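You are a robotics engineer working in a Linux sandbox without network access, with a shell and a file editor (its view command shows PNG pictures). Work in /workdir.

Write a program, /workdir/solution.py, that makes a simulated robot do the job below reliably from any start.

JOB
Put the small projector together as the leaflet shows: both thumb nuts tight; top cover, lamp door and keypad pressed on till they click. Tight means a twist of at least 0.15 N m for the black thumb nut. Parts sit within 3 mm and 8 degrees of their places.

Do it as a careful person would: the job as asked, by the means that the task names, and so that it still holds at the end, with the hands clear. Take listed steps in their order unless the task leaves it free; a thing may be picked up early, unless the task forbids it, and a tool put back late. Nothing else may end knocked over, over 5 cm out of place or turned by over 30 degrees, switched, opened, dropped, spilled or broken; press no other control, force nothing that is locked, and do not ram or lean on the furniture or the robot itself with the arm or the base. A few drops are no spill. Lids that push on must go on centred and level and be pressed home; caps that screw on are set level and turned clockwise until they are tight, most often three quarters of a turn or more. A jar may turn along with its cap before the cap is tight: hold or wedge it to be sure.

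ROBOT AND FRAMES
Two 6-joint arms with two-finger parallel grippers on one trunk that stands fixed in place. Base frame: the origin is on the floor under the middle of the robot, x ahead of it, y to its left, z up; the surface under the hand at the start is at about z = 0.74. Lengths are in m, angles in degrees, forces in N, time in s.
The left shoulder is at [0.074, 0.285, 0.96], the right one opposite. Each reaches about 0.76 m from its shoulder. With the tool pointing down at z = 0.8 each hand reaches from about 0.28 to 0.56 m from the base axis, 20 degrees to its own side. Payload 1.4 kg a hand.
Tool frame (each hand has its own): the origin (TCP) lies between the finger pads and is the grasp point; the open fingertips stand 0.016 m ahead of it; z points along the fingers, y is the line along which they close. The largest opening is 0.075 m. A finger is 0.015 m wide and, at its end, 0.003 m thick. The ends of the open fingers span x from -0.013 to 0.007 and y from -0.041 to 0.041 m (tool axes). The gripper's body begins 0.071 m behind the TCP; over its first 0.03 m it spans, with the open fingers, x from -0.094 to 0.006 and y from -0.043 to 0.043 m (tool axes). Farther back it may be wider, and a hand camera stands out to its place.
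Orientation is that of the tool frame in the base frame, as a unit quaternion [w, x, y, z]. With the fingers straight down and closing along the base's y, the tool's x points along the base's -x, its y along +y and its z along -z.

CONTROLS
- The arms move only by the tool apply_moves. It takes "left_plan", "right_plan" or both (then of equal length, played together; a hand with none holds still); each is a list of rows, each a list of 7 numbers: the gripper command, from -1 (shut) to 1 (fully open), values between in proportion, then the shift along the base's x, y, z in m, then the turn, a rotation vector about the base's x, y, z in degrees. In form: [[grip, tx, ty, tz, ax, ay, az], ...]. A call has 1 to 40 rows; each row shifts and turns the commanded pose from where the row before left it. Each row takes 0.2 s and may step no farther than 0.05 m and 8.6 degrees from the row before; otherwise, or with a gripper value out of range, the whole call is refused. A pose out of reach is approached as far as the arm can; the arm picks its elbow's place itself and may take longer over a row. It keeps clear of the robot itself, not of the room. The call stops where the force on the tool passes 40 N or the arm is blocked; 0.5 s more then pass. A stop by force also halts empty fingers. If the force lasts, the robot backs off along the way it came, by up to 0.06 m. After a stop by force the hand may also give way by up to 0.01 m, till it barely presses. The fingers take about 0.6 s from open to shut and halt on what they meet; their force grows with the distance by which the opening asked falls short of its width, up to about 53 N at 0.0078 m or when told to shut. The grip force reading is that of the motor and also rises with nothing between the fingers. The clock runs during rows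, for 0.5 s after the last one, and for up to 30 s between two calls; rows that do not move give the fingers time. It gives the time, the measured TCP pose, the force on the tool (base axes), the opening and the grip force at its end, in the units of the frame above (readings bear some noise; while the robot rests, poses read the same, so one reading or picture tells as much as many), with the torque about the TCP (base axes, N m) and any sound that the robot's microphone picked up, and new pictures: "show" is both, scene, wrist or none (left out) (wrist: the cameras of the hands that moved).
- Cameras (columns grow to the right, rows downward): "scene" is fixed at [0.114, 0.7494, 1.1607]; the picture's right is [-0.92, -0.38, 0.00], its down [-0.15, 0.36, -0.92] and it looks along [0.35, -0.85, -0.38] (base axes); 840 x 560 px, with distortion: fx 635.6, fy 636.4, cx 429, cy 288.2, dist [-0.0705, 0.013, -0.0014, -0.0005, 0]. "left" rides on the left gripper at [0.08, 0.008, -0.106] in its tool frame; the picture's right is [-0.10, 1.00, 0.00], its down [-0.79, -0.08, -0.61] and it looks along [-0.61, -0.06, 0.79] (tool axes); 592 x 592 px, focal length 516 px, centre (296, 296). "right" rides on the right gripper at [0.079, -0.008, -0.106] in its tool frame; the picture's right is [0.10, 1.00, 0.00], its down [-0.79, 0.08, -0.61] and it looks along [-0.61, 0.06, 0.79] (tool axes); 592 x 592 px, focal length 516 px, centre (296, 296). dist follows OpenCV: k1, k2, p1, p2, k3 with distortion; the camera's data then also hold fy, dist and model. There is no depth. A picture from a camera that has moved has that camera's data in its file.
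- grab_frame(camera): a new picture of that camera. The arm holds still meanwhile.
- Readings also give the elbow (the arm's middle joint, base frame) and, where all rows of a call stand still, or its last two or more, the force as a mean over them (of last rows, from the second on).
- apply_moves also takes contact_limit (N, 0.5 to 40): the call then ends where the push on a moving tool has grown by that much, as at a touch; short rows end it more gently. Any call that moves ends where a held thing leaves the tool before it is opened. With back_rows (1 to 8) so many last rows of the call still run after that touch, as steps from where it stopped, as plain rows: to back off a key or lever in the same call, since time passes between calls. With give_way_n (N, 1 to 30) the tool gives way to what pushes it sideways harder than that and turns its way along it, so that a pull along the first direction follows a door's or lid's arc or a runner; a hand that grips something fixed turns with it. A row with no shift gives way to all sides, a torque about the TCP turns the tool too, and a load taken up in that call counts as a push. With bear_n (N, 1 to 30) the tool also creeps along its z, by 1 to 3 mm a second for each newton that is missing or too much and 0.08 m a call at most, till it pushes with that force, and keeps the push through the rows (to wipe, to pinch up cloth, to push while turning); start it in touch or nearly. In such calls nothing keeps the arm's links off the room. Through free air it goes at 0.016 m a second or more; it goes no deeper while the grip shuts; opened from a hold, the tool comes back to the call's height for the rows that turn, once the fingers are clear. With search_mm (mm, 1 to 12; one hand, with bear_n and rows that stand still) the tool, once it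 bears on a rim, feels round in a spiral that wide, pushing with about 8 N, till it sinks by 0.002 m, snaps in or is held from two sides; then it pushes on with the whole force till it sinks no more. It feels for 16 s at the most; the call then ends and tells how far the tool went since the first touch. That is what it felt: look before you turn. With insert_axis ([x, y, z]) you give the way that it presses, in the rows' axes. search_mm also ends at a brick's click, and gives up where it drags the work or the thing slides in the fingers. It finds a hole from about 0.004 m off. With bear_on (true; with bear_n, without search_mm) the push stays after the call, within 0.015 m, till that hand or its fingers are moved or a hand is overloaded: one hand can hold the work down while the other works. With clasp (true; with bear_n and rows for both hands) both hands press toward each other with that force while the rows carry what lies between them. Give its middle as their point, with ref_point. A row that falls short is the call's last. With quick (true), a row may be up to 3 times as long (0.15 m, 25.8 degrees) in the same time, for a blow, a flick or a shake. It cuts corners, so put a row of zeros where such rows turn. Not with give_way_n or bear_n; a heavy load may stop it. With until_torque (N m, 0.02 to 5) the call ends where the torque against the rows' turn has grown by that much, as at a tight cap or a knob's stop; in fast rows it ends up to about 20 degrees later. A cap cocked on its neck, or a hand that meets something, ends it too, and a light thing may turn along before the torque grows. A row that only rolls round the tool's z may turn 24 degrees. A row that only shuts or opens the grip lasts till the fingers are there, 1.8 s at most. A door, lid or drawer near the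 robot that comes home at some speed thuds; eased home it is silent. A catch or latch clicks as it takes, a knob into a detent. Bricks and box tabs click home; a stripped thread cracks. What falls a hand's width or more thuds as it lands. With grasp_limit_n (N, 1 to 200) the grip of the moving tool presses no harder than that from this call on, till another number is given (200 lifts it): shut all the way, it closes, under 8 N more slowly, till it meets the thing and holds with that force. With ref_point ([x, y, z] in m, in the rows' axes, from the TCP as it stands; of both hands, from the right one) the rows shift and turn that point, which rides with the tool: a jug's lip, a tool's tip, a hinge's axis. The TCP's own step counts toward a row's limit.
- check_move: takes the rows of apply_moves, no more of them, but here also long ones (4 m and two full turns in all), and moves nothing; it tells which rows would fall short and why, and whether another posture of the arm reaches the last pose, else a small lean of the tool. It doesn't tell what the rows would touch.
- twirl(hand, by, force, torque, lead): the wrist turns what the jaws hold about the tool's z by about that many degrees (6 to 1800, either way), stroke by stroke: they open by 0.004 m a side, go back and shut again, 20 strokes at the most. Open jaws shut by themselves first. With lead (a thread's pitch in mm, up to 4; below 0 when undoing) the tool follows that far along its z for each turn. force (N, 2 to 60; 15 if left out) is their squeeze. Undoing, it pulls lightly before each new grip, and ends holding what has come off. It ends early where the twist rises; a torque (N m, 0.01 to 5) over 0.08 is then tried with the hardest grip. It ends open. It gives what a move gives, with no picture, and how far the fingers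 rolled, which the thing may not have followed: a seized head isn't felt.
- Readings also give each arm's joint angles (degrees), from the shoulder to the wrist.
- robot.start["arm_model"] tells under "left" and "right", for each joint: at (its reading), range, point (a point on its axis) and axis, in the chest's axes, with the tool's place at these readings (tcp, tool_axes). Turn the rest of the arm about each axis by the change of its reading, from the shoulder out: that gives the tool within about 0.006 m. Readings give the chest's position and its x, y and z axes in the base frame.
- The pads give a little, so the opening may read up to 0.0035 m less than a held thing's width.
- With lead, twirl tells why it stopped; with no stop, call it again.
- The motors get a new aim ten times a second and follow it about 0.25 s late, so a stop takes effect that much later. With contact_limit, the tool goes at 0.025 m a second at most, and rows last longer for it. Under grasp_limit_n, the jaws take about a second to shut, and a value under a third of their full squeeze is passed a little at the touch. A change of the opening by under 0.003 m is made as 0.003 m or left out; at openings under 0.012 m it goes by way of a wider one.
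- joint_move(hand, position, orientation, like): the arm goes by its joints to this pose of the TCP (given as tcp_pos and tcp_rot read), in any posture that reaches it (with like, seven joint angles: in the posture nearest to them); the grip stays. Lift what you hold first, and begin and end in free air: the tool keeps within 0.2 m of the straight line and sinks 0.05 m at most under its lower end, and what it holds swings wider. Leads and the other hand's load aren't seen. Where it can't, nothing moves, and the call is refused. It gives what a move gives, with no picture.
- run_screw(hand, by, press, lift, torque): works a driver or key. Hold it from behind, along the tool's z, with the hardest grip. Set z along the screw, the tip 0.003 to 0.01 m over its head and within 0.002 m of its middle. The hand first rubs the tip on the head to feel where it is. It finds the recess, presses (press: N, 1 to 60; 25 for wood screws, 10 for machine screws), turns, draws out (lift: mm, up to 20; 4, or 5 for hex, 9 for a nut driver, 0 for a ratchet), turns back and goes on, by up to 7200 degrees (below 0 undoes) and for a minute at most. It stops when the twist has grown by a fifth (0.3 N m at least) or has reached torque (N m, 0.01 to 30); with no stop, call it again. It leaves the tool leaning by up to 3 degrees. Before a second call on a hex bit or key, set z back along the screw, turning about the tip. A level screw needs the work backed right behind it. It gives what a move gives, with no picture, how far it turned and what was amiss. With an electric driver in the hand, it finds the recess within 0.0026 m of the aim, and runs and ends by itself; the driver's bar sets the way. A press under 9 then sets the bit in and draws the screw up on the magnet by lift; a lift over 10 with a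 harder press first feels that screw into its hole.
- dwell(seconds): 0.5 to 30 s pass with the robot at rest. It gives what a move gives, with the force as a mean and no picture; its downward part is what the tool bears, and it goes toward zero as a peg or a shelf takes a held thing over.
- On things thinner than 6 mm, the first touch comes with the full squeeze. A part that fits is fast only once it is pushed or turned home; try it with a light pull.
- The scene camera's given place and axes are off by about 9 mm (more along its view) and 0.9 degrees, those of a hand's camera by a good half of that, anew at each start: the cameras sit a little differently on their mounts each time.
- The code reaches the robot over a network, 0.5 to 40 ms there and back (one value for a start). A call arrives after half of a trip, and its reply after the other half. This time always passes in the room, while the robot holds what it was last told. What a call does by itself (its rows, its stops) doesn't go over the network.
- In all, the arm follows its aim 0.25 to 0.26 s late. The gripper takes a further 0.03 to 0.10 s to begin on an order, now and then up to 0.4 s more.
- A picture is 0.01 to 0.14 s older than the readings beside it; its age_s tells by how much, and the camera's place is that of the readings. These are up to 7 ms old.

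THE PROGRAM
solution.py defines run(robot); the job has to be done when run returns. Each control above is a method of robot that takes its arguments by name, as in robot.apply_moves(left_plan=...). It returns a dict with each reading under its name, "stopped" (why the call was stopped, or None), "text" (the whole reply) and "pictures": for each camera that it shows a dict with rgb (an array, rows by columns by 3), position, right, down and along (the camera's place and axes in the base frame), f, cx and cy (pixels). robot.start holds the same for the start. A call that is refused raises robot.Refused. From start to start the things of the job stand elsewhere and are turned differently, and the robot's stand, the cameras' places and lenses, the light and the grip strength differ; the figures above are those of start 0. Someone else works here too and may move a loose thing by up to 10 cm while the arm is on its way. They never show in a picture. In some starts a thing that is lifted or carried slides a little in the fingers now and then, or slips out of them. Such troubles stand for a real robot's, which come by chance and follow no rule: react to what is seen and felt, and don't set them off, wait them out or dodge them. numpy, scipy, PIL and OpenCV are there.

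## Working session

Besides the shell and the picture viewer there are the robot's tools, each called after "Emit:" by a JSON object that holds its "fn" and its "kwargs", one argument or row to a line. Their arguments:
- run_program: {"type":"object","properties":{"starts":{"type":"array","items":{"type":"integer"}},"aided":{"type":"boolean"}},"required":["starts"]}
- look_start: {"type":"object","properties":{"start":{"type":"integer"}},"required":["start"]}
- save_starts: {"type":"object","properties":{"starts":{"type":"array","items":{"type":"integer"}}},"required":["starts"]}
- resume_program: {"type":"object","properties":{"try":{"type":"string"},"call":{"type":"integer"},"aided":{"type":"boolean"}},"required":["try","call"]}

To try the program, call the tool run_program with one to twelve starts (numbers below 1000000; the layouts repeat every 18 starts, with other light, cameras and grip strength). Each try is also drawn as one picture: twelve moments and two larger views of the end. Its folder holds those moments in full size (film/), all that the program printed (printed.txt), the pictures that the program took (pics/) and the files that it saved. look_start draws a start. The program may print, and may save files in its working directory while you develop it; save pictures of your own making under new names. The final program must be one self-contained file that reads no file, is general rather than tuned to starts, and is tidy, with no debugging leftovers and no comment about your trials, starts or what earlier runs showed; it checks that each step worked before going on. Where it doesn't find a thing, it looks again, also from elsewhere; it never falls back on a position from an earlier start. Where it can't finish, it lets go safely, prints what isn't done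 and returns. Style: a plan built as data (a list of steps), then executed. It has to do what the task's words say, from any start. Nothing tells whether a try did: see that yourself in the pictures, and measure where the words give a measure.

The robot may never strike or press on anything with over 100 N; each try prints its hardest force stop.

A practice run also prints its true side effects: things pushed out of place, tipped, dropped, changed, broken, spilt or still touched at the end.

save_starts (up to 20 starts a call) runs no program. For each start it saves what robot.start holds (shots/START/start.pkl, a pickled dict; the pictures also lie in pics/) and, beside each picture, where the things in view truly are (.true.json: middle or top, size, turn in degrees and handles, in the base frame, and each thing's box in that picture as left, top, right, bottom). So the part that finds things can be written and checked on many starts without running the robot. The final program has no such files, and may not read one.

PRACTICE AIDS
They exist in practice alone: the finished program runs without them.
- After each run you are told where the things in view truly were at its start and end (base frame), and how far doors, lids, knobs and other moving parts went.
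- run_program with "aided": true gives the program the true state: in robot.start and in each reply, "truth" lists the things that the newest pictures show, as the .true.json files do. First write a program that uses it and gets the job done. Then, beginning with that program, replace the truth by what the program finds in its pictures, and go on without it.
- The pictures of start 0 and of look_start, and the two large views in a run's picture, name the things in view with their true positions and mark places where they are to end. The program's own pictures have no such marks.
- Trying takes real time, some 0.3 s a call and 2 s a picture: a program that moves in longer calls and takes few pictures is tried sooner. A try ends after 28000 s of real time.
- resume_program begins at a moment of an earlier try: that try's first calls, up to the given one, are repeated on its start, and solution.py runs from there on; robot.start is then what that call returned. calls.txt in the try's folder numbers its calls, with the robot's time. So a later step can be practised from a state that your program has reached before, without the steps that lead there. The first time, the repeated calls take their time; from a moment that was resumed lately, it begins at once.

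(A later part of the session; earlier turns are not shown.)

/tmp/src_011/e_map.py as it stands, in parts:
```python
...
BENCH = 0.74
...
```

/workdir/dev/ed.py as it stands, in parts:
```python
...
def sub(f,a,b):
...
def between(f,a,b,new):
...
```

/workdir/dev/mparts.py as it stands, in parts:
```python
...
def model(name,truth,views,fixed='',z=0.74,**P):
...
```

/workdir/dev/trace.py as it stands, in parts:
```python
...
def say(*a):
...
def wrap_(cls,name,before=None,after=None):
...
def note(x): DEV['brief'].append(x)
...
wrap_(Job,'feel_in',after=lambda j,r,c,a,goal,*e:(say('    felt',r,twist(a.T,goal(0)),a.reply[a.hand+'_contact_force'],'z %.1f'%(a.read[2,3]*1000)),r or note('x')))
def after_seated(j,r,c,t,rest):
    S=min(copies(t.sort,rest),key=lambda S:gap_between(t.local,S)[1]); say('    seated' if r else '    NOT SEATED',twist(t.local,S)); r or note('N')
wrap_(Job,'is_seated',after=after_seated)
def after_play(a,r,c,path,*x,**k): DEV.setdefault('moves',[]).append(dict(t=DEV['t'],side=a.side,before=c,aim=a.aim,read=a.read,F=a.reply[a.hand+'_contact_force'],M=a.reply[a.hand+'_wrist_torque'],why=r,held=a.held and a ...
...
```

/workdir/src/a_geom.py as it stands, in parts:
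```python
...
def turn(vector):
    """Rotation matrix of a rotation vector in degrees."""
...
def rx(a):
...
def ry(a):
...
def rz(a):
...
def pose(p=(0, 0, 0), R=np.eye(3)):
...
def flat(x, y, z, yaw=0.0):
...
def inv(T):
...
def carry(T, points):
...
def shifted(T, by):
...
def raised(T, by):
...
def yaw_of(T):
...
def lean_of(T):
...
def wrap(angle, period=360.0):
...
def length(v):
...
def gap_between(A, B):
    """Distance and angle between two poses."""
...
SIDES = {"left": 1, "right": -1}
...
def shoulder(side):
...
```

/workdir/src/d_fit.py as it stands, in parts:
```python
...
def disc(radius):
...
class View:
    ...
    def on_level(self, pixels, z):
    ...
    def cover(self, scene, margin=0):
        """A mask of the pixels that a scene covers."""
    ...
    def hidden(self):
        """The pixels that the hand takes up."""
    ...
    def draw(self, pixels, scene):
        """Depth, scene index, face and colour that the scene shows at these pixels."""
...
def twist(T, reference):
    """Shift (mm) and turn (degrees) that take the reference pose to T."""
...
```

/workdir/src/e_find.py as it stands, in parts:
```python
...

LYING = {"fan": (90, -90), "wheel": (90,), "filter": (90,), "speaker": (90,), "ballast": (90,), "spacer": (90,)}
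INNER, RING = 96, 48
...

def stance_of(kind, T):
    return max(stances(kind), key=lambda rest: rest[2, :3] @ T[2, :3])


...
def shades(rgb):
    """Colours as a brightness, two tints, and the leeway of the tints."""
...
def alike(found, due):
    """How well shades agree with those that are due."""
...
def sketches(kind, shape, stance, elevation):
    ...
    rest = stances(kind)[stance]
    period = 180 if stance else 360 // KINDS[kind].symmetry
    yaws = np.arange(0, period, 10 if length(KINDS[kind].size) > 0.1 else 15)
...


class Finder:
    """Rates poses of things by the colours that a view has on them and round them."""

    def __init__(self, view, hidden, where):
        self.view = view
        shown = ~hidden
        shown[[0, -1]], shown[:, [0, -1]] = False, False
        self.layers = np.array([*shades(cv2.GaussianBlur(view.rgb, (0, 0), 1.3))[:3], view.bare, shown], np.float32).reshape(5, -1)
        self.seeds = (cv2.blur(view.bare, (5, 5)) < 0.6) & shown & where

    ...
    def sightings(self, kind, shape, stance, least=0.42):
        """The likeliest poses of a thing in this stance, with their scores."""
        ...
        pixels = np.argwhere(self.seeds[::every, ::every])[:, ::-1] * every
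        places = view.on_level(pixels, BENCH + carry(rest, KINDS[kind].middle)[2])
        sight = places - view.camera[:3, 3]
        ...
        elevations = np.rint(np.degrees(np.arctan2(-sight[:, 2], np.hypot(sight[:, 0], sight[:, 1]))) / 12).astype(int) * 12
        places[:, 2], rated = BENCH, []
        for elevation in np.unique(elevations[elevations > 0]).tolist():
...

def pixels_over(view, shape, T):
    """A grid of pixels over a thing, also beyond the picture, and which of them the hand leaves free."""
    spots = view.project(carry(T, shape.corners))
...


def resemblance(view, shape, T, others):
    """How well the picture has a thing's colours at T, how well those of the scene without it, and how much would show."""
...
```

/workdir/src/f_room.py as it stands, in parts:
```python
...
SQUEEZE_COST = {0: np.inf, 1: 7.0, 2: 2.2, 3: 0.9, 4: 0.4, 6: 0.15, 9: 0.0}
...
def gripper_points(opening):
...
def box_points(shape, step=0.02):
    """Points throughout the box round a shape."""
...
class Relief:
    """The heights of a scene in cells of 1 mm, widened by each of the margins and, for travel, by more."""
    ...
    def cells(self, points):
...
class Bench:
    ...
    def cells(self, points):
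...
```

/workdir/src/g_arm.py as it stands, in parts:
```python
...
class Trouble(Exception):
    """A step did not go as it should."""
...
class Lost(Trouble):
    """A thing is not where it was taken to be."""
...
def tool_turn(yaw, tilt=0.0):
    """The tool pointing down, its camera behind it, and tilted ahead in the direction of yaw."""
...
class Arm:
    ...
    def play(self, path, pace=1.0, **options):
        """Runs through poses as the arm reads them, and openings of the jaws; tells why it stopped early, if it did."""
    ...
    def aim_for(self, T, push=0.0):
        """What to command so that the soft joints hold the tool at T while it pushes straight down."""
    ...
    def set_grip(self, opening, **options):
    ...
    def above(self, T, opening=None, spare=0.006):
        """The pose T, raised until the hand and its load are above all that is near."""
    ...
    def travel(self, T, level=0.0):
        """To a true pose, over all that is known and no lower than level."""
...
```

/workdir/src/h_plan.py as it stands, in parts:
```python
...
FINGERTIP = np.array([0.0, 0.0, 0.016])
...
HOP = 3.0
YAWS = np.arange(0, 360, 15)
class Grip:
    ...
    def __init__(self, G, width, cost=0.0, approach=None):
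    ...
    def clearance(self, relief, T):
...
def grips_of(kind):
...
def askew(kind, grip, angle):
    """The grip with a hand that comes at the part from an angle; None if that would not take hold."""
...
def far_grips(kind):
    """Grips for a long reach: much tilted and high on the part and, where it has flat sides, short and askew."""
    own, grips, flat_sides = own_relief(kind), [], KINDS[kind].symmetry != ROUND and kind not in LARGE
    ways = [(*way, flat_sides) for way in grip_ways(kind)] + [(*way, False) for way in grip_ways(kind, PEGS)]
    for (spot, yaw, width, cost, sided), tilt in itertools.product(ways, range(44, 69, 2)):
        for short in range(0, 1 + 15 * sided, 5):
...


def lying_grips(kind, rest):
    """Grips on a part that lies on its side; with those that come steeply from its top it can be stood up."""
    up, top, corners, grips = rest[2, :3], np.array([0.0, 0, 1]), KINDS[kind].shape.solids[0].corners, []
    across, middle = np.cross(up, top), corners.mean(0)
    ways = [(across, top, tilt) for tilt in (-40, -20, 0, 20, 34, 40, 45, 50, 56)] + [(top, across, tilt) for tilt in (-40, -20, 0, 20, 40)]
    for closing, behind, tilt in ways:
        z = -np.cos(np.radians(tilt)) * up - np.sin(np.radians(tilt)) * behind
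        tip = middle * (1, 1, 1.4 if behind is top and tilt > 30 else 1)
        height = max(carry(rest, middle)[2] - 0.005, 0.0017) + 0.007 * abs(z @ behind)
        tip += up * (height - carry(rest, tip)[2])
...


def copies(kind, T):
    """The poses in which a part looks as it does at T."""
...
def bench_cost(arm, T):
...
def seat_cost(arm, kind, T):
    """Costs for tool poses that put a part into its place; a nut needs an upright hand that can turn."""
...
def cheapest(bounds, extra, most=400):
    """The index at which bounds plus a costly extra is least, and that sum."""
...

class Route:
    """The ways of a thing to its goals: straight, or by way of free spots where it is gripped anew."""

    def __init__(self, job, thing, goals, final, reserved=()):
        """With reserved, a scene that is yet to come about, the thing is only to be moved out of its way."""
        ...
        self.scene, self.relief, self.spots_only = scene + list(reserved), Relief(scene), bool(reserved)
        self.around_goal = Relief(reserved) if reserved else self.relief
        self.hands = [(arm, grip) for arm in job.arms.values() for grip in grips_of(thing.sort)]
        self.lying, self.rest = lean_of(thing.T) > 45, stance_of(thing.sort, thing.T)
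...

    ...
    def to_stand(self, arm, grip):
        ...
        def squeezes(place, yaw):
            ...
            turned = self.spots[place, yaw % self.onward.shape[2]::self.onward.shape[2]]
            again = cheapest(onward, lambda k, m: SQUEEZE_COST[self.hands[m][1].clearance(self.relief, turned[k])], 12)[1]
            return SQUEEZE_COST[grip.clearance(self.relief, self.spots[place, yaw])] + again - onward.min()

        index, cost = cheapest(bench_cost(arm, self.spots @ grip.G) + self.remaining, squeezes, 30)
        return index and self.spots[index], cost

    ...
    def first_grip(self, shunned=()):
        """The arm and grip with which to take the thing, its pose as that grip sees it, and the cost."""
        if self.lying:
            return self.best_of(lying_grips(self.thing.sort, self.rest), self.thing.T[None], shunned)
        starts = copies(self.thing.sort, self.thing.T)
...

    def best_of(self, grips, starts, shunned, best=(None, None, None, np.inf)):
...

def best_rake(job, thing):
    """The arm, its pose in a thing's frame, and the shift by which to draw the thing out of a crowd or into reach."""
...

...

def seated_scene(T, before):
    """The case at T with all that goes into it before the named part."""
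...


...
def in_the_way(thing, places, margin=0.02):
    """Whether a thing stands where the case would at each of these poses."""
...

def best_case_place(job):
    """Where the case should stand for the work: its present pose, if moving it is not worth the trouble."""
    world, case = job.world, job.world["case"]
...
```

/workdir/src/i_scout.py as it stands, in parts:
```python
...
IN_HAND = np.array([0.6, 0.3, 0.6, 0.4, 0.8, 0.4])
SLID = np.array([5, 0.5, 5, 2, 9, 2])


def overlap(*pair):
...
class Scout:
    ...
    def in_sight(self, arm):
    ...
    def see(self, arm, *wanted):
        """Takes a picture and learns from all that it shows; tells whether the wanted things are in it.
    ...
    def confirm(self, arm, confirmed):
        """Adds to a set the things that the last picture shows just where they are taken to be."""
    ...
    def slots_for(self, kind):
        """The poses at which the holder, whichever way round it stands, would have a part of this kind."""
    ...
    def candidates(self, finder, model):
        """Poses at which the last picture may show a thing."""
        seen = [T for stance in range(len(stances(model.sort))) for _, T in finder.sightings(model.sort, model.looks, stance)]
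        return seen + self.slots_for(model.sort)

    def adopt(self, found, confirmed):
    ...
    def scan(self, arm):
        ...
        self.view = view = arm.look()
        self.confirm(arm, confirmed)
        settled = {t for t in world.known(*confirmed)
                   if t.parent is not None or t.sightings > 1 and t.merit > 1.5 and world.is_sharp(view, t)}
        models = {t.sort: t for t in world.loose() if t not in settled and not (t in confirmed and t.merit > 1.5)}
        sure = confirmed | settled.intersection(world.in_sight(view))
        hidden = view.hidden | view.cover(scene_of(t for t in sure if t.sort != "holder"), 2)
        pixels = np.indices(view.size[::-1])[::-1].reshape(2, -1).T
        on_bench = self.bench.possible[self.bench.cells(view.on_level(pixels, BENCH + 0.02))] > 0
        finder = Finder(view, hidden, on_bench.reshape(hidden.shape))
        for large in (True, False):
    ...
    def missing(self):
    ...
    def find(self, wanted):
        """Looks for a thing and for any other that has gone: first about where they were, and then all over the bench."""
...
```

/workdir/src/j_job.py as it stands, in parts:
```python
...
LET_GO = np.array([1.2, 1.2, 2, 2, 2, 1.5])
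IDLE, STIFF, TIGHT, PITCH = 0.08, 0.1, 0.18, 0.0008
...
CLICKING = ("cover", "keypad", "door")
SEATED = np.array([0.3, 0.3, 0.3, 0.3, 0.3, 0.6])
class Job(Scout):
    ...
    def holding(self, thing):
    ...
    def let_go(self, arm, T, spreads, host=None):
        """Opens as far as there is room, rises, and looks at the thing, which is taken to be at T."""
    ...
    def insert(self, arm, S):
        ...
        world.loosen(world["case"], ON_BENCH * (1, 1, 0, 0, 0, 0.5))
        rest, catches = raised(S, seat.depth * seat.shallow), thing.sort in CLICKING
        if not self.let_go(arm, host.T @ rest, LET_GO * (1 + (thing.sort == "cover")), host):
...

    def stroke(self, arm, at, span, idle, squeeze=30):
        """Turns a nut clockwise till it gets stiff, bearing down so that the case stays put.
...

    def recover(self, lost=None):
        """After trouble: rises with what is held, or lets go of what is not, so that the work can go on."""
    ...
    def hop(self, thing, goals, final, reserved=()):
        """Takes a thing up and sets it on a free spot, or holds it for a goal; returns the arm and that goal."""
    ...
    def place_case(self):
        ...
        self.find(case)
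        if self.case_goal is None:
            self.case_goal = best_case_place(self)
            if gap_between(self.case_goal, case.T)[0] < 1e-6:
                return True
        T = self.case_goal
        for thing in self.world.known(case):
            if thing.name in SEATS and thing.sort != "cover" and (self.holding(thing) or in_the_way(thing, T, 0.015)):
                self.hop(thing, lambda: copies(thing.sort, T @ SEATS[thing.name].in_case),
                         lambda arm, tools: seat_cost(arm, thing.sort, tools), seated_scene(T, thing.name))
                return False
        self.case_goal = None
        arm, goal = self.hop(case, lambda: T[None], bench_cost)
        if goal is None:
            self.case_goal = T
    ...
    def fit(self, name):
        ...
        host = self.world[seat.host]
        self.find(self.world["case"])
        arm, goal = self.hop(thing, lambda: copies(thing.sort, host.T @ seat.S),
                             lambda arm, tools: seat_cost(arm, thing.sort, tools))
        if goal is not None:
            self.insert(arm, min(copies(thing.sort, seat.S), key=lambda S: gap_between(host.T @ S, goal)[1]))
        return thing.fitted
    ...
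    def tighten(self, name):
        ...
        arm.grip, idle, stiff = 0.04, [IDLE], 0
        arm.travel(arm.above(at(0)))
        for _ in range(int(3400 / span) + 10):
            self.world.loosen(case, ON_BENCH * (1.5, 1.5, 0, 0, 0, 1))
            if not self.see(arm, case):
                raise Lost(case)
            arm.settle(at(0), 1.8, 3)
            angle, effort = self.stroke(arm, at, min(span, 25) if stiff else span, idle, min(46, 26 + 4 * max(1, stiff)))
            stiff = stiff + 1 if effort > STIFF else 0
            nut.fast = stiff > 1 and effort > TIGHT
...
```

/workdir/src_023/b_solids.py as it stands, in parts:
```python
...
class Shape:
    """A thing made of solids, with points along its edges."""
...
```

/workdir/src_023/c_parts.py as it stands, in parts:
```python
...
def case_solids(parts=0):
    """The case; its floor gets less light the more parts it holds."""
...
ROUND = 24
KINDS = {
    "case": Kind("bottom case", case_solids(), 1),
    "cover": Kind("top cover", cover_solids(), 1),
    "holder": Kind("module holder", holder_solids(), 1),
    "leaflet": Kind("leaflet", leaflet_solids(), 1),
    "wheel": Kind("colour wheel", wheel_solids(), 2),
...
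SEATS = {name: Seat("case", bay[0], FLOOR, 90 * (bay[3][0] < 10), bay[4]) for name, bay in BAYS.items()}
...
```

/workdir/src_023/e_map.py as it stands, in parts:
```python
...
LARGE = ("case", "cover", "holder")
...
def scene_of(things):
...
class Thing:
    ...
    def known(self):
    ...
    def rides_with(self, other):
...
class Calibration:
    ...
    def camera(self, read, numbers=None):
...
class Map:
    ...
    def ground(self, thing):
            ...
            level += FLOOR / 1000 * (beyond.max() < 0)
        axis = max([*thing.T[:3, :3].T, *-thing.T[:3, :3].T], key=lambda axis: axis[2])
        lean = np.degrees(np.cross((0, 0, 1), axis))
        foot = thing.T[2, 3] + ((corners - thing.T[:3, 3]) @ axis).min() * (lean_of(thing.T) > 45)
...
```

```bash
cd /workdir && cp -r src src_028 && cat > /tmp/e2.py <<'EOF'
exec(open('dev/ed.py').read())
# ---- grips and routes
sub('h_plan.py','''    """Grips for a long reach: much tilted and high on the part and, where it has flat sides, short and askew."""''','''    """Grips for a long reach or a tight spot: high on the part and, where it has flat sides, short and askew."""''')
sub('h_plan.py','itertools.product(ways, range(44, 69, 2)):','itertools.product(ways, (0, 15, 28, 37, *range(44, 69, 2))):')
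sub('h_plan.py','''    across, middle = np.cross(up, top), corners.mean(0)
    ways = [(across, top, tilt) for tilt in (-40, -20, 0, 20, 34, 40, 45, 50, 56)] + [(top, across, tilt) for tilt in (-40, -20, 0, 20, 40)]
    for closing, behind, tilt in ways:
        z = -np.cos(np.radians(tilt)) * up - np.sin(np.radians(tilt)) * behind
        tip = middle * (1, 1, 1.4 if behind is top and tilt > 30 else 1)
''','''    across, middle = np.cross(up, top) / length(up[:2]), corners.mean(0)
    top = np.cross(across, up)
    ways = [(across, top, tilt) for tilt in (-40, -20, 0, 20, 34, 40, 45, 50, 56)] + [(top, across, tilt) for tilt in (-40, -20, 0, 20, 40)]
    for closing, behind, tilt in ways:
        z = -np.cos(np.radians(tilt)) * up - np.sin(np.radians(tilt)) * behind
        tip = middle + (0, 0, 0.2 * np.ptp(corners[:, 2]) * (behind is top and tilt > 30))
''')
sub('h_plan.py','''class Route:
''','''def grip_options(job, kind, T, relief, far=False, shunned=()):
    """The cost, the arm, the grip and the part's pose as that grip sees it, for each way to take a part at T."""
    lying, options = lean_of(T) > 45, []
    starts = T[None] if lying else copies(kind, T)
    grips = lying_grips(kind, stance_of(kind, T)) if lying else far_grips(kind) if far else grips_of(kind)
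    for arm, grip in itertools.product(job.arms.values(), grips):
        tools = starts @ grip.approach.G
        repeats = sum((np.abs(tools - tool).max((1, 2)) < 0.1) * 2.5 for tool in shunned)
        index, cost = cheapest(bench_cost(arm, tools) + grip.cost + repeats,
                               lambda k: SQUEEZE_COST[grip.approach.clearance(relief, starts[k])])
        if index:
            options.append((cost, arm, grip, starts[index]))
    return sorted(options, key=lambda option: option[0])


def grip_cost(job, kind, T, relief, far=False):
    return min((option[0] for option in grip_options(job, kind, T, relief, far)), default=np.inf)


class Route:
''')
sub('h_plan.py','''        self.around_goal = Relief(reserved) if reserved else self.relief
''','''        self.around_goal, self.later = (Relief(reserved), Relief(self.scene)) if reserved else (self.relief, self.relief)
''')
sub('h_plan.py','''            again = cheapest(onward, lambda k, m: SQUEEZE_COST[self.hands[m][1].clearance(self.relief, turned[k])], 12)[1]
            return SQUEEZE_COST[grip.clearance(self.relief, self.spots[place, yaw])] + again - onward.min()

        index, cost = cheapest(bench_cost(arm, self.spots @ grip.G) + self.remaining, squeezes, 30)
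''','''            cost = SQUEEZE_COST[grip.clearance(self.relief, self.spots[place, yaw])]
            if np.isfinite(cost):
                cost += cheapest(onward, lambda k, m: SQUEEZE_COST[self.hands[m][1].clearance(self.later, turned[k])], 12)[1]
            return cost - onward.min()

        index, cost = cheapest(bench_cost(arm, self.spots @ grip.G) + self.remaining, squeezes, 80)
''')
between('h_plan.py','''        if self.lying:
            return self.best_of(lying_grips''','def best_rake(','''        best = None, None, None, np.inf
        for far in (False, True):
            options = grip_options(self.job, self.thing.sort, self.thing.T, self.relief, far, shunned)
            for spots, (cost, arm, grip, start) in itertools.product((True,) if self.spots_only else (False, True), options):
                if cost + HOP * spots < best[3]:
                    total = cost + (self.to_spot if spots else self.to_goal)(arm, grip)[1]
                    best = (arm, grip, start, total) if total < best[3] else best
            if best[3] < 8 or self.lying:
                break
        return best


''')
between('h_plan.py','def best_rake(job, thing):','def seated_scene(T, before):','''def hooks(job, thing, shift, relief):
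    """Costs, arms and poses in a thing's frame with which the shut fingertips can draw it by a shift."""
    own, hand = Relief([(thing.shape, thing.T)], BENCH + 0.003), gripper_points(0.0)
    ahead, aside = -shift / length(shift), np.cross(shift, (0, 0, 1)) / length(shift)
    tips = [thing.middle + (ahead * a + aside * b) / 1000 for a in range(-9, 46, 3) for b in range(-15, 16, 5)]
    ways = ([(tilt, 0, yaw) for tilt in (0, 25) for yaw in (-60, -25, 0, 25, 60)]
            + [(tilt, roll, 0) for tilt in (40, 50, 56, 60, 63, 66) for roll in (-90, 0, 90)])

    def resting(T):
        ends = carry(T, hand[hand[:, 2] > -0.03])
        return raised(T, np.max(own.layers[0][own.cells(ends)] - ends[:, 2]))

    for arm, (tilt, roll, yaw) in itertools.product(job.arms.values(), ways):
        out = thing.middle - shoulder(arm.side)
        R = tool_turn(np.degrees(np.arctan2(out[1], out[0])) + yaw, tilt) @ rz(roll)
        tools = np.array([resting(pose(tip - R @ FINGERTIP, R)) for tip in tips])
        drawn = flat(*shift) @ tools
        for T, end, tip, cost in zip(tools, drawn, tips, np.maximum(bench_cost(arm, tools), bench_cost(arm, drawn))):
            hook = (resting(shifted(T, -0.012 * ahead)) - T)[2, 3] if np.isfinite(cost) else 0
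            if hook > 0.0008 and all(relief.clearance(carry(P, hand)) for P in (T, end)):
                yield cost + 0.02 / min(hook, 0.008) + 60 * length(tip - thing.middle), arm, inv(thing.T) @ T


def best_rake(job, thing):
    """The arm, its pose in a thing's frame, and the shift by which to draw the thing out of a crowd or into reach."""
    scene = scene_of(t for t in job.world.known(thing) if not t.rides_with(thing))
    relief, room, foot = Relief(scene), job.bench.room(scene), carry(thing.T, box_points(thing.shape, 0.012))

    def drawback(shift):
        margin = min(room[job.bench.cells(foot + shift * share)].min() for share in (0.5, 1))
        far = min(length((thing.middle + shift - shoulder(side))[:2]) for side in SIDES.values())
        return np.inf if margin < 0.004 else (0.02 / min(margin, 0.02) + max(0.0, far - 0.6) / 0.004
                                              + min(20, grip_cost(job, thing.sort, shifted(thing.T, shift), relief)))

    shifts = [(drawback(shift), shift) for shift in (rz(angle)[:, 0] * far for angle in YAWS for far in (0.02, 0.035))]
    for cost, shift in sorted(shifts, key=lambda option: option[0])[:12]:
        best = min(hooks(job, thing, shift, relief), key=lambda option: option[0], default=None) if np.isfinite(cost) else None
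        if best:
            return *best[1:], shift
    raise Trouble(f"no grip reaches the {thing.kind.title}")


''')
sub('h_plan.py','''def best_case_place(job):
''','''def hemmed_in(job, thing, T):
    """Whether the case at T, with all that goes into it first, would keep the hands from a part that they can take now."""
    if thing.hops > 1 or length(thing.middle - T[:3, 3]) > 0.3:
        return False
    others, gone = job.world.known(thing), ["case", *itertools.takewhile(lambda name: name != thing.name, SEATS)]
    scenes = seated_scene(T, thing.name) + scene_of(t for t in others if t.name not in gone), scene_of(others)
    costs = (min(grip_cost(job, thing.sort, thing.T, relief, far) for far in (False, True)) for relief in map(Relief, scenes))
    return grip_cost(job, thing.sort, thing.T, Relief(scenes[0])) > 6 and next(costs) > next(costs) + 4


def best_case_place(job):
''')
# ---- the job
between('j_job.py','''        if self.case_goal is None:
            self.case_goal = best_case_place(self)''','''        self.case_goal = None
        arm, goal''','''        if self.case_goal is None:
            best = best_case_place(self)
            self.case_goal = case.T if gap_between(best, case.T)[0] < 1e-6 else best
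        T, stays = self.case_goal, gap_between(self.case_goal, case.T)[0] < 0.005 and gap_between(self.case_goal, case.T)[1] < 3
        for thing in self.world.known(case):
            if thing.name in SEATS and thing.sort != "cover" and (
                    self.holding(thing) or not stays and in_the_way(thing, T, 0.015) or hemmed_in(self, thing, T)):
                self.hop(thing, lambda: copies(thing.sort, T @ SEATS[thing.name].in_case),
                         lambda arm, tools: seat_cost(arm, thing.sort, tools), seated_scene(T, thing.name))
                return False
        if stays and not self.holding(case):
            return True
''')
sub('j_job.py','''            best = best_case_place(self)
            self.case_goal = case.T if gap_between(best, case.T)[0] < 1e-6 else best
        T, stays = self.case_goal, gap_between(self.case_goal, case.T)[0] < 0.005 and gap_between(self.case_goal, case.T)[1] < 3
''','''            self.case_goal = best_case_place(self)
        T = self.case_goal
        stays = np.all(np.less(gap_between(T, case.T), (0.005, 3)))
''')
between('j_job.py','    def stroke(self, arm, at, span, idle, squeeze=30):','    def recover(self','''    def stroke(self, arm, at, span, idle, stiff=0):
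        """Turns a nut clockwise till it gets stiff, bearing down so that the case stays put.

        One that has been stiff is gripped harder and felt in short steps, as the fingers may ride over its knurl.
        Tells how far it went and by how much the twist was above the idle ones, to which it adds."""
        arm.set_grip(0.0, grasp_limit_n=min(46, 26 + 4 * max(1, stiff)))
        effort = 0.0
        for first, last in itertools.pairwise(np.linspace(0, min(span, 50), 5) if stiff else np.linspace(0, span, int(span / 75) + 2)):
            if abs(arm.opening - 0.0215) > 0.003:
                raise Trouble("the fingers lost the thumb nut")
            stopped = arm.play([arm.aim_for(at(angle), 6) for angle in np.linspace(first, last, int((last - first) / 13) + 2)[1:]], pace=2)
            effort = max(effort, (STIFF + TIGHT) / 2 if stopped else arm.torque - np.median(idle))
            if stopped or effort > (TIGHT if stiff else STIFF):
                break
            idle += [arm.torque] * (not stiff)
        return wrap(yaw_of(at(0) @ inv(arm.T)) - 120) + 120, effort

    def check_seat(self, thing):
        """Notes and tells whether a part is seen in its place; one that is yet to be pressed home need only be near it."""
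        world, seat = self.world, SEATS[thing.name]
        host, middle = world[seat.host], flat(*thing.kind.middle)
        local, leeway = inv(host.T) @ thing.T, 2 if thing.sort == "cover" else 1.5 if thing.sort in CLICKING else 1
        S = min(copies(thing.sort, seat.S), key=lambda S: gap_between(local, S)[1])
        rest = raised(S, np.clip((local - S)[2, 3], 0, seat.depth * seat.shallow))
        off = twist(local @ middle, rest @ middle)
        thing.fitted = thing.fast or (length(off[:2]) < 2 * leeway and -5 < off[2] < 0.5 + 2 * leeway ** 2 and length(off[3:5]) < 3 + leeway
                                      and (abs(off[5]) < 4 or thing.kind.symmetry == ROUND))
        if thing.fitted and thing.sort not in CLICKING:
            world.put(thing, host.T @ rest, SEATED, host)
            world["case"].facing = 2.0
            world["case"].shape = Shape(case_solids(min(12, sum(t.fitted for t in world.known()))))
        elif thing.fitted and thing.parent is None:
            world.put(thing, thing.T, LET_GO, host)
        return thing.fitted

''')
between('j_job.py','''        rest, catches = raised(S, seat.depth * seat.shallow), thing.sort in CLICKING''','''    def stroke(''','''        if not self.let_go(arm, host.T @ raised(S, seat.depth * seat.shallow), LET_GO * (1 + (thing.sort == "cover")), host):
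            raise Lost(thing)
        thing.fast = thing.sort in CLICKING and arm.clicked
        self.check_seat(thing)

''')
sub('j_job.py','''        self.find(self.world["case"])
        arm, goal = self.hop(thing, lambda: copies(thing.sort, host.T @ seat.S),''','''        self.find(self.world["case"])
        self.find(thing)
        if thing.parent is None and self.check_seat(thing):
            return True
        arm, goal = self.hop(thing, lambda: copies(thing.sort, host.T @ seat.S),''')
sub('j_job.py','''            angle, effort = self.stroke(arm, at, min(span, 25) if stiff else span, idle, min(46, 26 + 4 * max(1, stiff)))
''','''            angle, effort = self.stroke(arm, at, span, idle, stiff)
''')
sub('j_job.py','''        arm.travel(arm.above(at(0)))
        for _ in range(int(3400 / span) + 10):
''','''        arm.travel(arm.above(at(0)))
        if not self.see(arm, nut):
            raise Lost(nut if self.see(arm, case) else case)
        for _ in range(int(3400 / span) + 10):
''')
# ---- stances
between('e_find.py','LYING = {','def stance_of(','''# the turns by which a part may come to lie on a side; the slim ones tip over easily
SLIM = {"fan": [rx(90), rx(-90)], **{kind: [rx(90)] for kind in ("wheel", "filter", "speaker", "ballast", "spacer")}}
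LYING = {**SLIM, "nut": [rx(90), rx(64.5)], "blower": [rx(90)], "lamp": [rx(90), ry(90)], "optics": [rx(-90), ry(90), ry(-90)]}
INNER, RING = 96, 48


@functools.cache
def stances(kind):
    """The poses in which a thing may rest with its middle over the origin, upright first."""
    poses = []
    for R in (np.eye(3), *LYING.get(kind, ())):
        corners = KINDS[kind].shape.corners @ R.T
        middle = (corners.min(0) + corners.max(0)) / 2
        poses.append(pose((-middle[0], -middle[1], -corners[:, 2].min() * bool(poses)), R))
    return poses


''')
sub('e_find.py','period = 180 if stance else 360 // KINDS[kind].symmetry','period = 360 // KINDS[kind].symmetry if stance == 0 else 180 if kind in SLIM else 360')
sub('e_find.py','''    def __init__(self, view, hidden, where):
        self.view = view
''','''    def __init__(self, view, hidden, where, bare, level=BENCH):
        self.view, self.level = view, level
''')
sub('e_find.py','[:3], view.bare, shown]','[:3], bare, shown]')
sub('e_find.py','cv2.blur(view.bare, (5, 5))','cv2.blur(bare, (5, 5))')
sub('e_find.py','view.on_level(pixels, BENCH + carry(','view.on_level(pixels, self.level + carry(')
sub('e_find.py','places[:, 2], rated = BENCH, []','places[:, 2], rated = self.level, []')
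sub('e_find.py','''def pixels_over(view, shape, T):
''','''def as_expected(view, scene):
    """For each pixel, how much it looks as the scene or the bare bench should."""
    rows, columns = np.indices(view.size[::-1])[:, ::2, ::2]
    due = view.draw(np.c_[columns.ravel(), rows.ravel()], scene)[3].reshape(*rows.shape, 3)
    agreed = cv2.dilate(alike(shades(view.rgb[::2, ::2]), shades(due)).astype(np.float32), disc(1))
    return np.maximum(view.bare, cv2.resize(np.minimum(1, 1.6 * agreed), view.size))


def perches(view, kind, T, relief):
    """A pose moved along the line of sight till the thing rests on what is under it: level, and tipped each way."""
    body, middle = box_points(KINDS[kind].shape, 0.004), carry(T, KINDS[kind].middle)
    sight = (middle - view.camera[:3, 3]) / (view.camera[2, 3] - middle[2])
    for R in [np.eye(3)] + [turn(rz(angle)[:, 0] * 22) for angle in range(0, 360, 60)]:
        tipped = pose(middle - R @ middle, R) @ T
        for P in (shifted(tipped, sight * depth) for depth in np.arange(-0.05, 0.04, 0.003)):
            points = carry(P, body)
            if np.mean(points[:, 2] < relief.layers[0][relief.cells(points)]) > 0.04:
                break
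        yield P


def pixels_over(view, shape, T):
''')
sub('e_map.py','''        axis = max([*thing.T[:3, :3].T, *-thing.T[:3, :3].T], key=lambda axis: axis[2])
''','''        axis = thing.T[:3, :3] @ stance_of(thing.sort, thing.T)[2, :3]
''')
sub('i_scout.py','finder = Finder(view, hidden, on_bench.reshape(hidden.shape))','finder = Finder(view, hidden, on_bench.reshape(hidden.shape), view.bare)')
sub('i_scout.py','''        seen = [T for stance in range(len(stances(model.sort))) for _, T in finder.sightings(model.sort, model.looks, stance)]
        return seen + self.slots_for(model.sort)
''','''        count = len(stances(model.sort)) if model.sort in SLIM or model.last is not None else 1
        return [T for stance in range(count) for _, T in finder.sightings(model.sort, model.looks, stance)] + self.slots_for(model.sort)

    def rummage(self, thing):
        """Searches the last picture for a part that has come to rest in or on other things, and enters it into the map."""
        world, view, seat = self.world, self.view, SEATS[thing.name]
        scene, poses = scene_of(world.in_sight(view)), []
        if world[seat.host] in world.in_sight(view):
            poses += [raised(world[seat.host].T @ seat.S, height) for height in (0, seat.depth, seat.entry)]
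        if thing.searches > 1 and thing.sort not in LARGE:
            finder, relief = Finder(view, view.hidden, view.cover(scene, 20), as_expected(view, scene), BENCH + 0.025), Relief(scene)
            poses += [P for T in self.candidates(finder, thing) for P in perches(view, thing.sort, T, relief)]

        def fitted(T):
            fit = world.match(view, world.trial(thing, T, TUMBLED), T, others=scene)
            agreed, without, shown = resemblance(view, thing.shape, fit.T, scene) if fit.count >= 40 else (0, 0, 0)
            return fit.share * agreed * fit.count ** 0.2 * (fit.share > 0.4 and agreed > without + 0.1 and shown > 0.35), fit.T

        found = [(0.0, None)] + [fitted(T) for T in poses]
        for keep in (6, 3):
            found += [fitted(T) for merit, T in sorted(found, key=lambda item: -item[0])[:keep] if merit]
        merit, T = max(found, key=lambda item: item[0])
        if merit > 1.0:
            world.put(thing, T, TUMBLED)
            world.learn(view, thing, world.match(view, thing, T))
            thing.merit, thing.grounded = merit, True
''')
sub('i_scout.py','''        self.confirm(arm, confirmed)
        return [thing for thing in confirmed | sure if thing.known]
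''','''        self.confirm(arm, confirmed)
        for thing in self.missing():
            if not thing.known and thing.last is not None and thing.name in SEATS:
                self.rummage(thing)
        return [thing for thing in confirmed | sure if thing.known]
''')
sub('i_scout.py','''SLID = np.array([5, 0.5, 5, 2, 9, 2])
''','''SLID = np.array([5, 0.5, 5, 2, 9, 2])
TUMBLED = np.array([12, 12, 12, 20, 20, 15])
''')
sub('dev/trace.py','''def after_seated(j,r,c,t,rest):
    S=min(copies(t.sort,rest),key=lambda S:gap_between(t.local,S)[1]); say('    seated' if r else '    NOT SEATED',twist(t.local,S)); r or note('N')
wrap_(Job,'is_seated',after=after_seated)''','''def before_seated(j,t):
    L=inv(j.world[SEATS[t.name].host].T)@t.T; S=min(copies(t.sort,SEATS[t.name].S),key=lambda S:gap_between(L,S)[1]); return twist(L,S),t.parent
def after_seated(j,r,c,t):
    if r or c[1] is not None: say('    seated' if r else '    NOT SEATED',c[0]); r or note('N')
wrap_(Job,'check_seat',before=before_seated,after=after_seated)
wrap_(Scout,'rummage',after=lambda j,r,c,t:t.known and (say('    RUMMAGED',t.name,'%.2f'%t.merit,t.T[:3,3]*1000,'lean %.0f'%lean_of(t.T)),note('U')))''')
EOF
python /tmp/e2.py; grep -n "def place_case" -A24 src/j_job.py; cat dev/dry.py | head -60
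```

```text
302:    def place_case(self):
303-        """One move toward a place of the case where the hands can work in it; tells whether it is there."""
304-        case = self.world["case"]
305-        self.find(case)
306-        if self.case_goal is None:
307-            self.case_goal = best_case_place(self)
308-        T = self.case_goal
309-        stays = np.all(np.less(gap_between(T, case.T), (0.005, 3)))
310-        for thing in self.world.known(case):
311-            if thing.name in SEATS and thing.sort != "cover" and (
312-                    self.holding(thing) or not stays and in_the_way(thing, T, 0.015) or hemmed_in(self, thing, T)):
313-                self.hop(thing, lambda: copies(thing.sort, T @ SEATS[thing.name].in_case),
314-                         lambda arm, tools: seat_cost(arm, thing.sort, tools), seated_scene(T, thing.name))
315-                return False
316-        if stays and not self.holding(case):
317-            return True
318-        self.case_goal = None
319-        arm, goal = self.hop(case, lambda: T[None], bench_cost)
320-        if goal is None:
321-            self.case_goal = T
322-        else:
323-            self.set_down(arm, goal)
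324-        return False
325-
326-    def fit(self, name):
# planner only: all layouts, perfect execution
exec(open('dev/lay.py').read().split("if __name__")[0])
import pickle,time,sys
class FA:
    def __init__(s,h,w): s.hand=h; s.side=SIDES[h]; s.eye=w.eyes[h]
class FJ: pass
def make(s):
    j=FJ(); m=pose([.08,0,-.106],np.array([[0,1,0],[-.79,0,-.61],[-.61,0,.79]]).T); m=pose(m[:3,3],turn(turn_of(m)))
    j.world=w=Map({h:m for h in SIDES}); j.arms={h:FA(h,w) for h in SIDES}; j.bench=Bench(scene_view(pickle.load(open(f'shots/{s}/start.pkl','rb'))['pictures']['scene']))
    tr=layout(s); P=true_poses(tr)
    for t in tr:
        if t['name']=='exhaust fan' and t['tilt']>45: P['fan']=flat(*t['centre'],t['yaw'])@pose((0,0,0),rx(90))@flat(0,0,-.025)
    for n,T in P.items(): w.put(w[n],T,np.ones(6))
    near=min(P['holder'][0,3]-.075,min(carry(T,w[n].shape.corners)[:,0].min() for n,T in P.items())-.01); g=j.bench.points
    j.bench.votes[0]=1; j.bench.votes[1][(g[...,0]>near)&(g[...,0]<near+.42)&(np.abs(g[...,1])<.7)]=1
    for n,y in(('keypad',0.1),('door',0.35)):
        room=j.bench.room([(t.shape,t.T) for t in w.known()]); d=np.hypot(g[...,0]-near-.05,g[...,1]-y)+9*(room<.05); p=g[np.unravel_index(d.argmin(),d.shape)]
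        w.put(w[n],flat(*p,BENCH,37*s),np.ones(6))
    return j
def move(j,t,goals,final,reserved=()):
    out=''
    for hop in range(5):
        r=Route(j,t,goals,final,reserved); arm,g,start,c=r.first_grip()
        if arm is None: return out+' FAIL'
        T,isgoal,c2=r.destination(arm,g); out+=f' {arm.hand[0]}{tilt_of(start@g.approach.G):.0f}'+'k'*(g.approach is not g)+'L'*int(lean_of(T)>45) + (f'({c:.1f})' if hop==0 else '')
        j.world.put(t,T,np.ones(6))
        t.hops+=1
        if isgoal or reserved: return out
    return out+' LOOP'
for s in map(int,sys.argv[1:]):
    t0=time.time(); j=make(s); w=j.world; case=w['case']; T=best_case_place(j)
    print('==',s,'case',case.T[:2,3],round(yaw_of(case.T)),'->',T[:2,3],round(yaw_of(T)),'%.1fs'%(time.time()-t0)); out=[]
    if gap_between(T,case.T)[0]>1e-6:
        for t in w.known(case):
            if t.name in SEATS and t.sort!='cover' and in_the_way(t,T,.015): out.append('*'+t.name+move(j,t,copies(t.sort,T@SEATS[t.name].in_case),lambda a,P:seat_cost(a,t.sort,P),seated_scene(T,t.name)))
        out.append('case'+move(j,case,T[None],bench_cost))
    for n,seat in SEATS.items():
        t=w[n]; out.append(n+move(j,t,copies(t.sort,case.T@seat.in_case),lambda a,P:seat_cost(a,t.sort,P))); w.put(t,case.T@seat.in_case,np.ones(6),case); t.fitted=True
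    print('  ',' | '.join(o for o in out if 'FAIL' in o or len(o.split())>2+(o[:3] in('nut','spa')) or float(o.split('(')[1].split(')')[0])>5),'%.1fs'%(time.time()-t0),flush=True)
```

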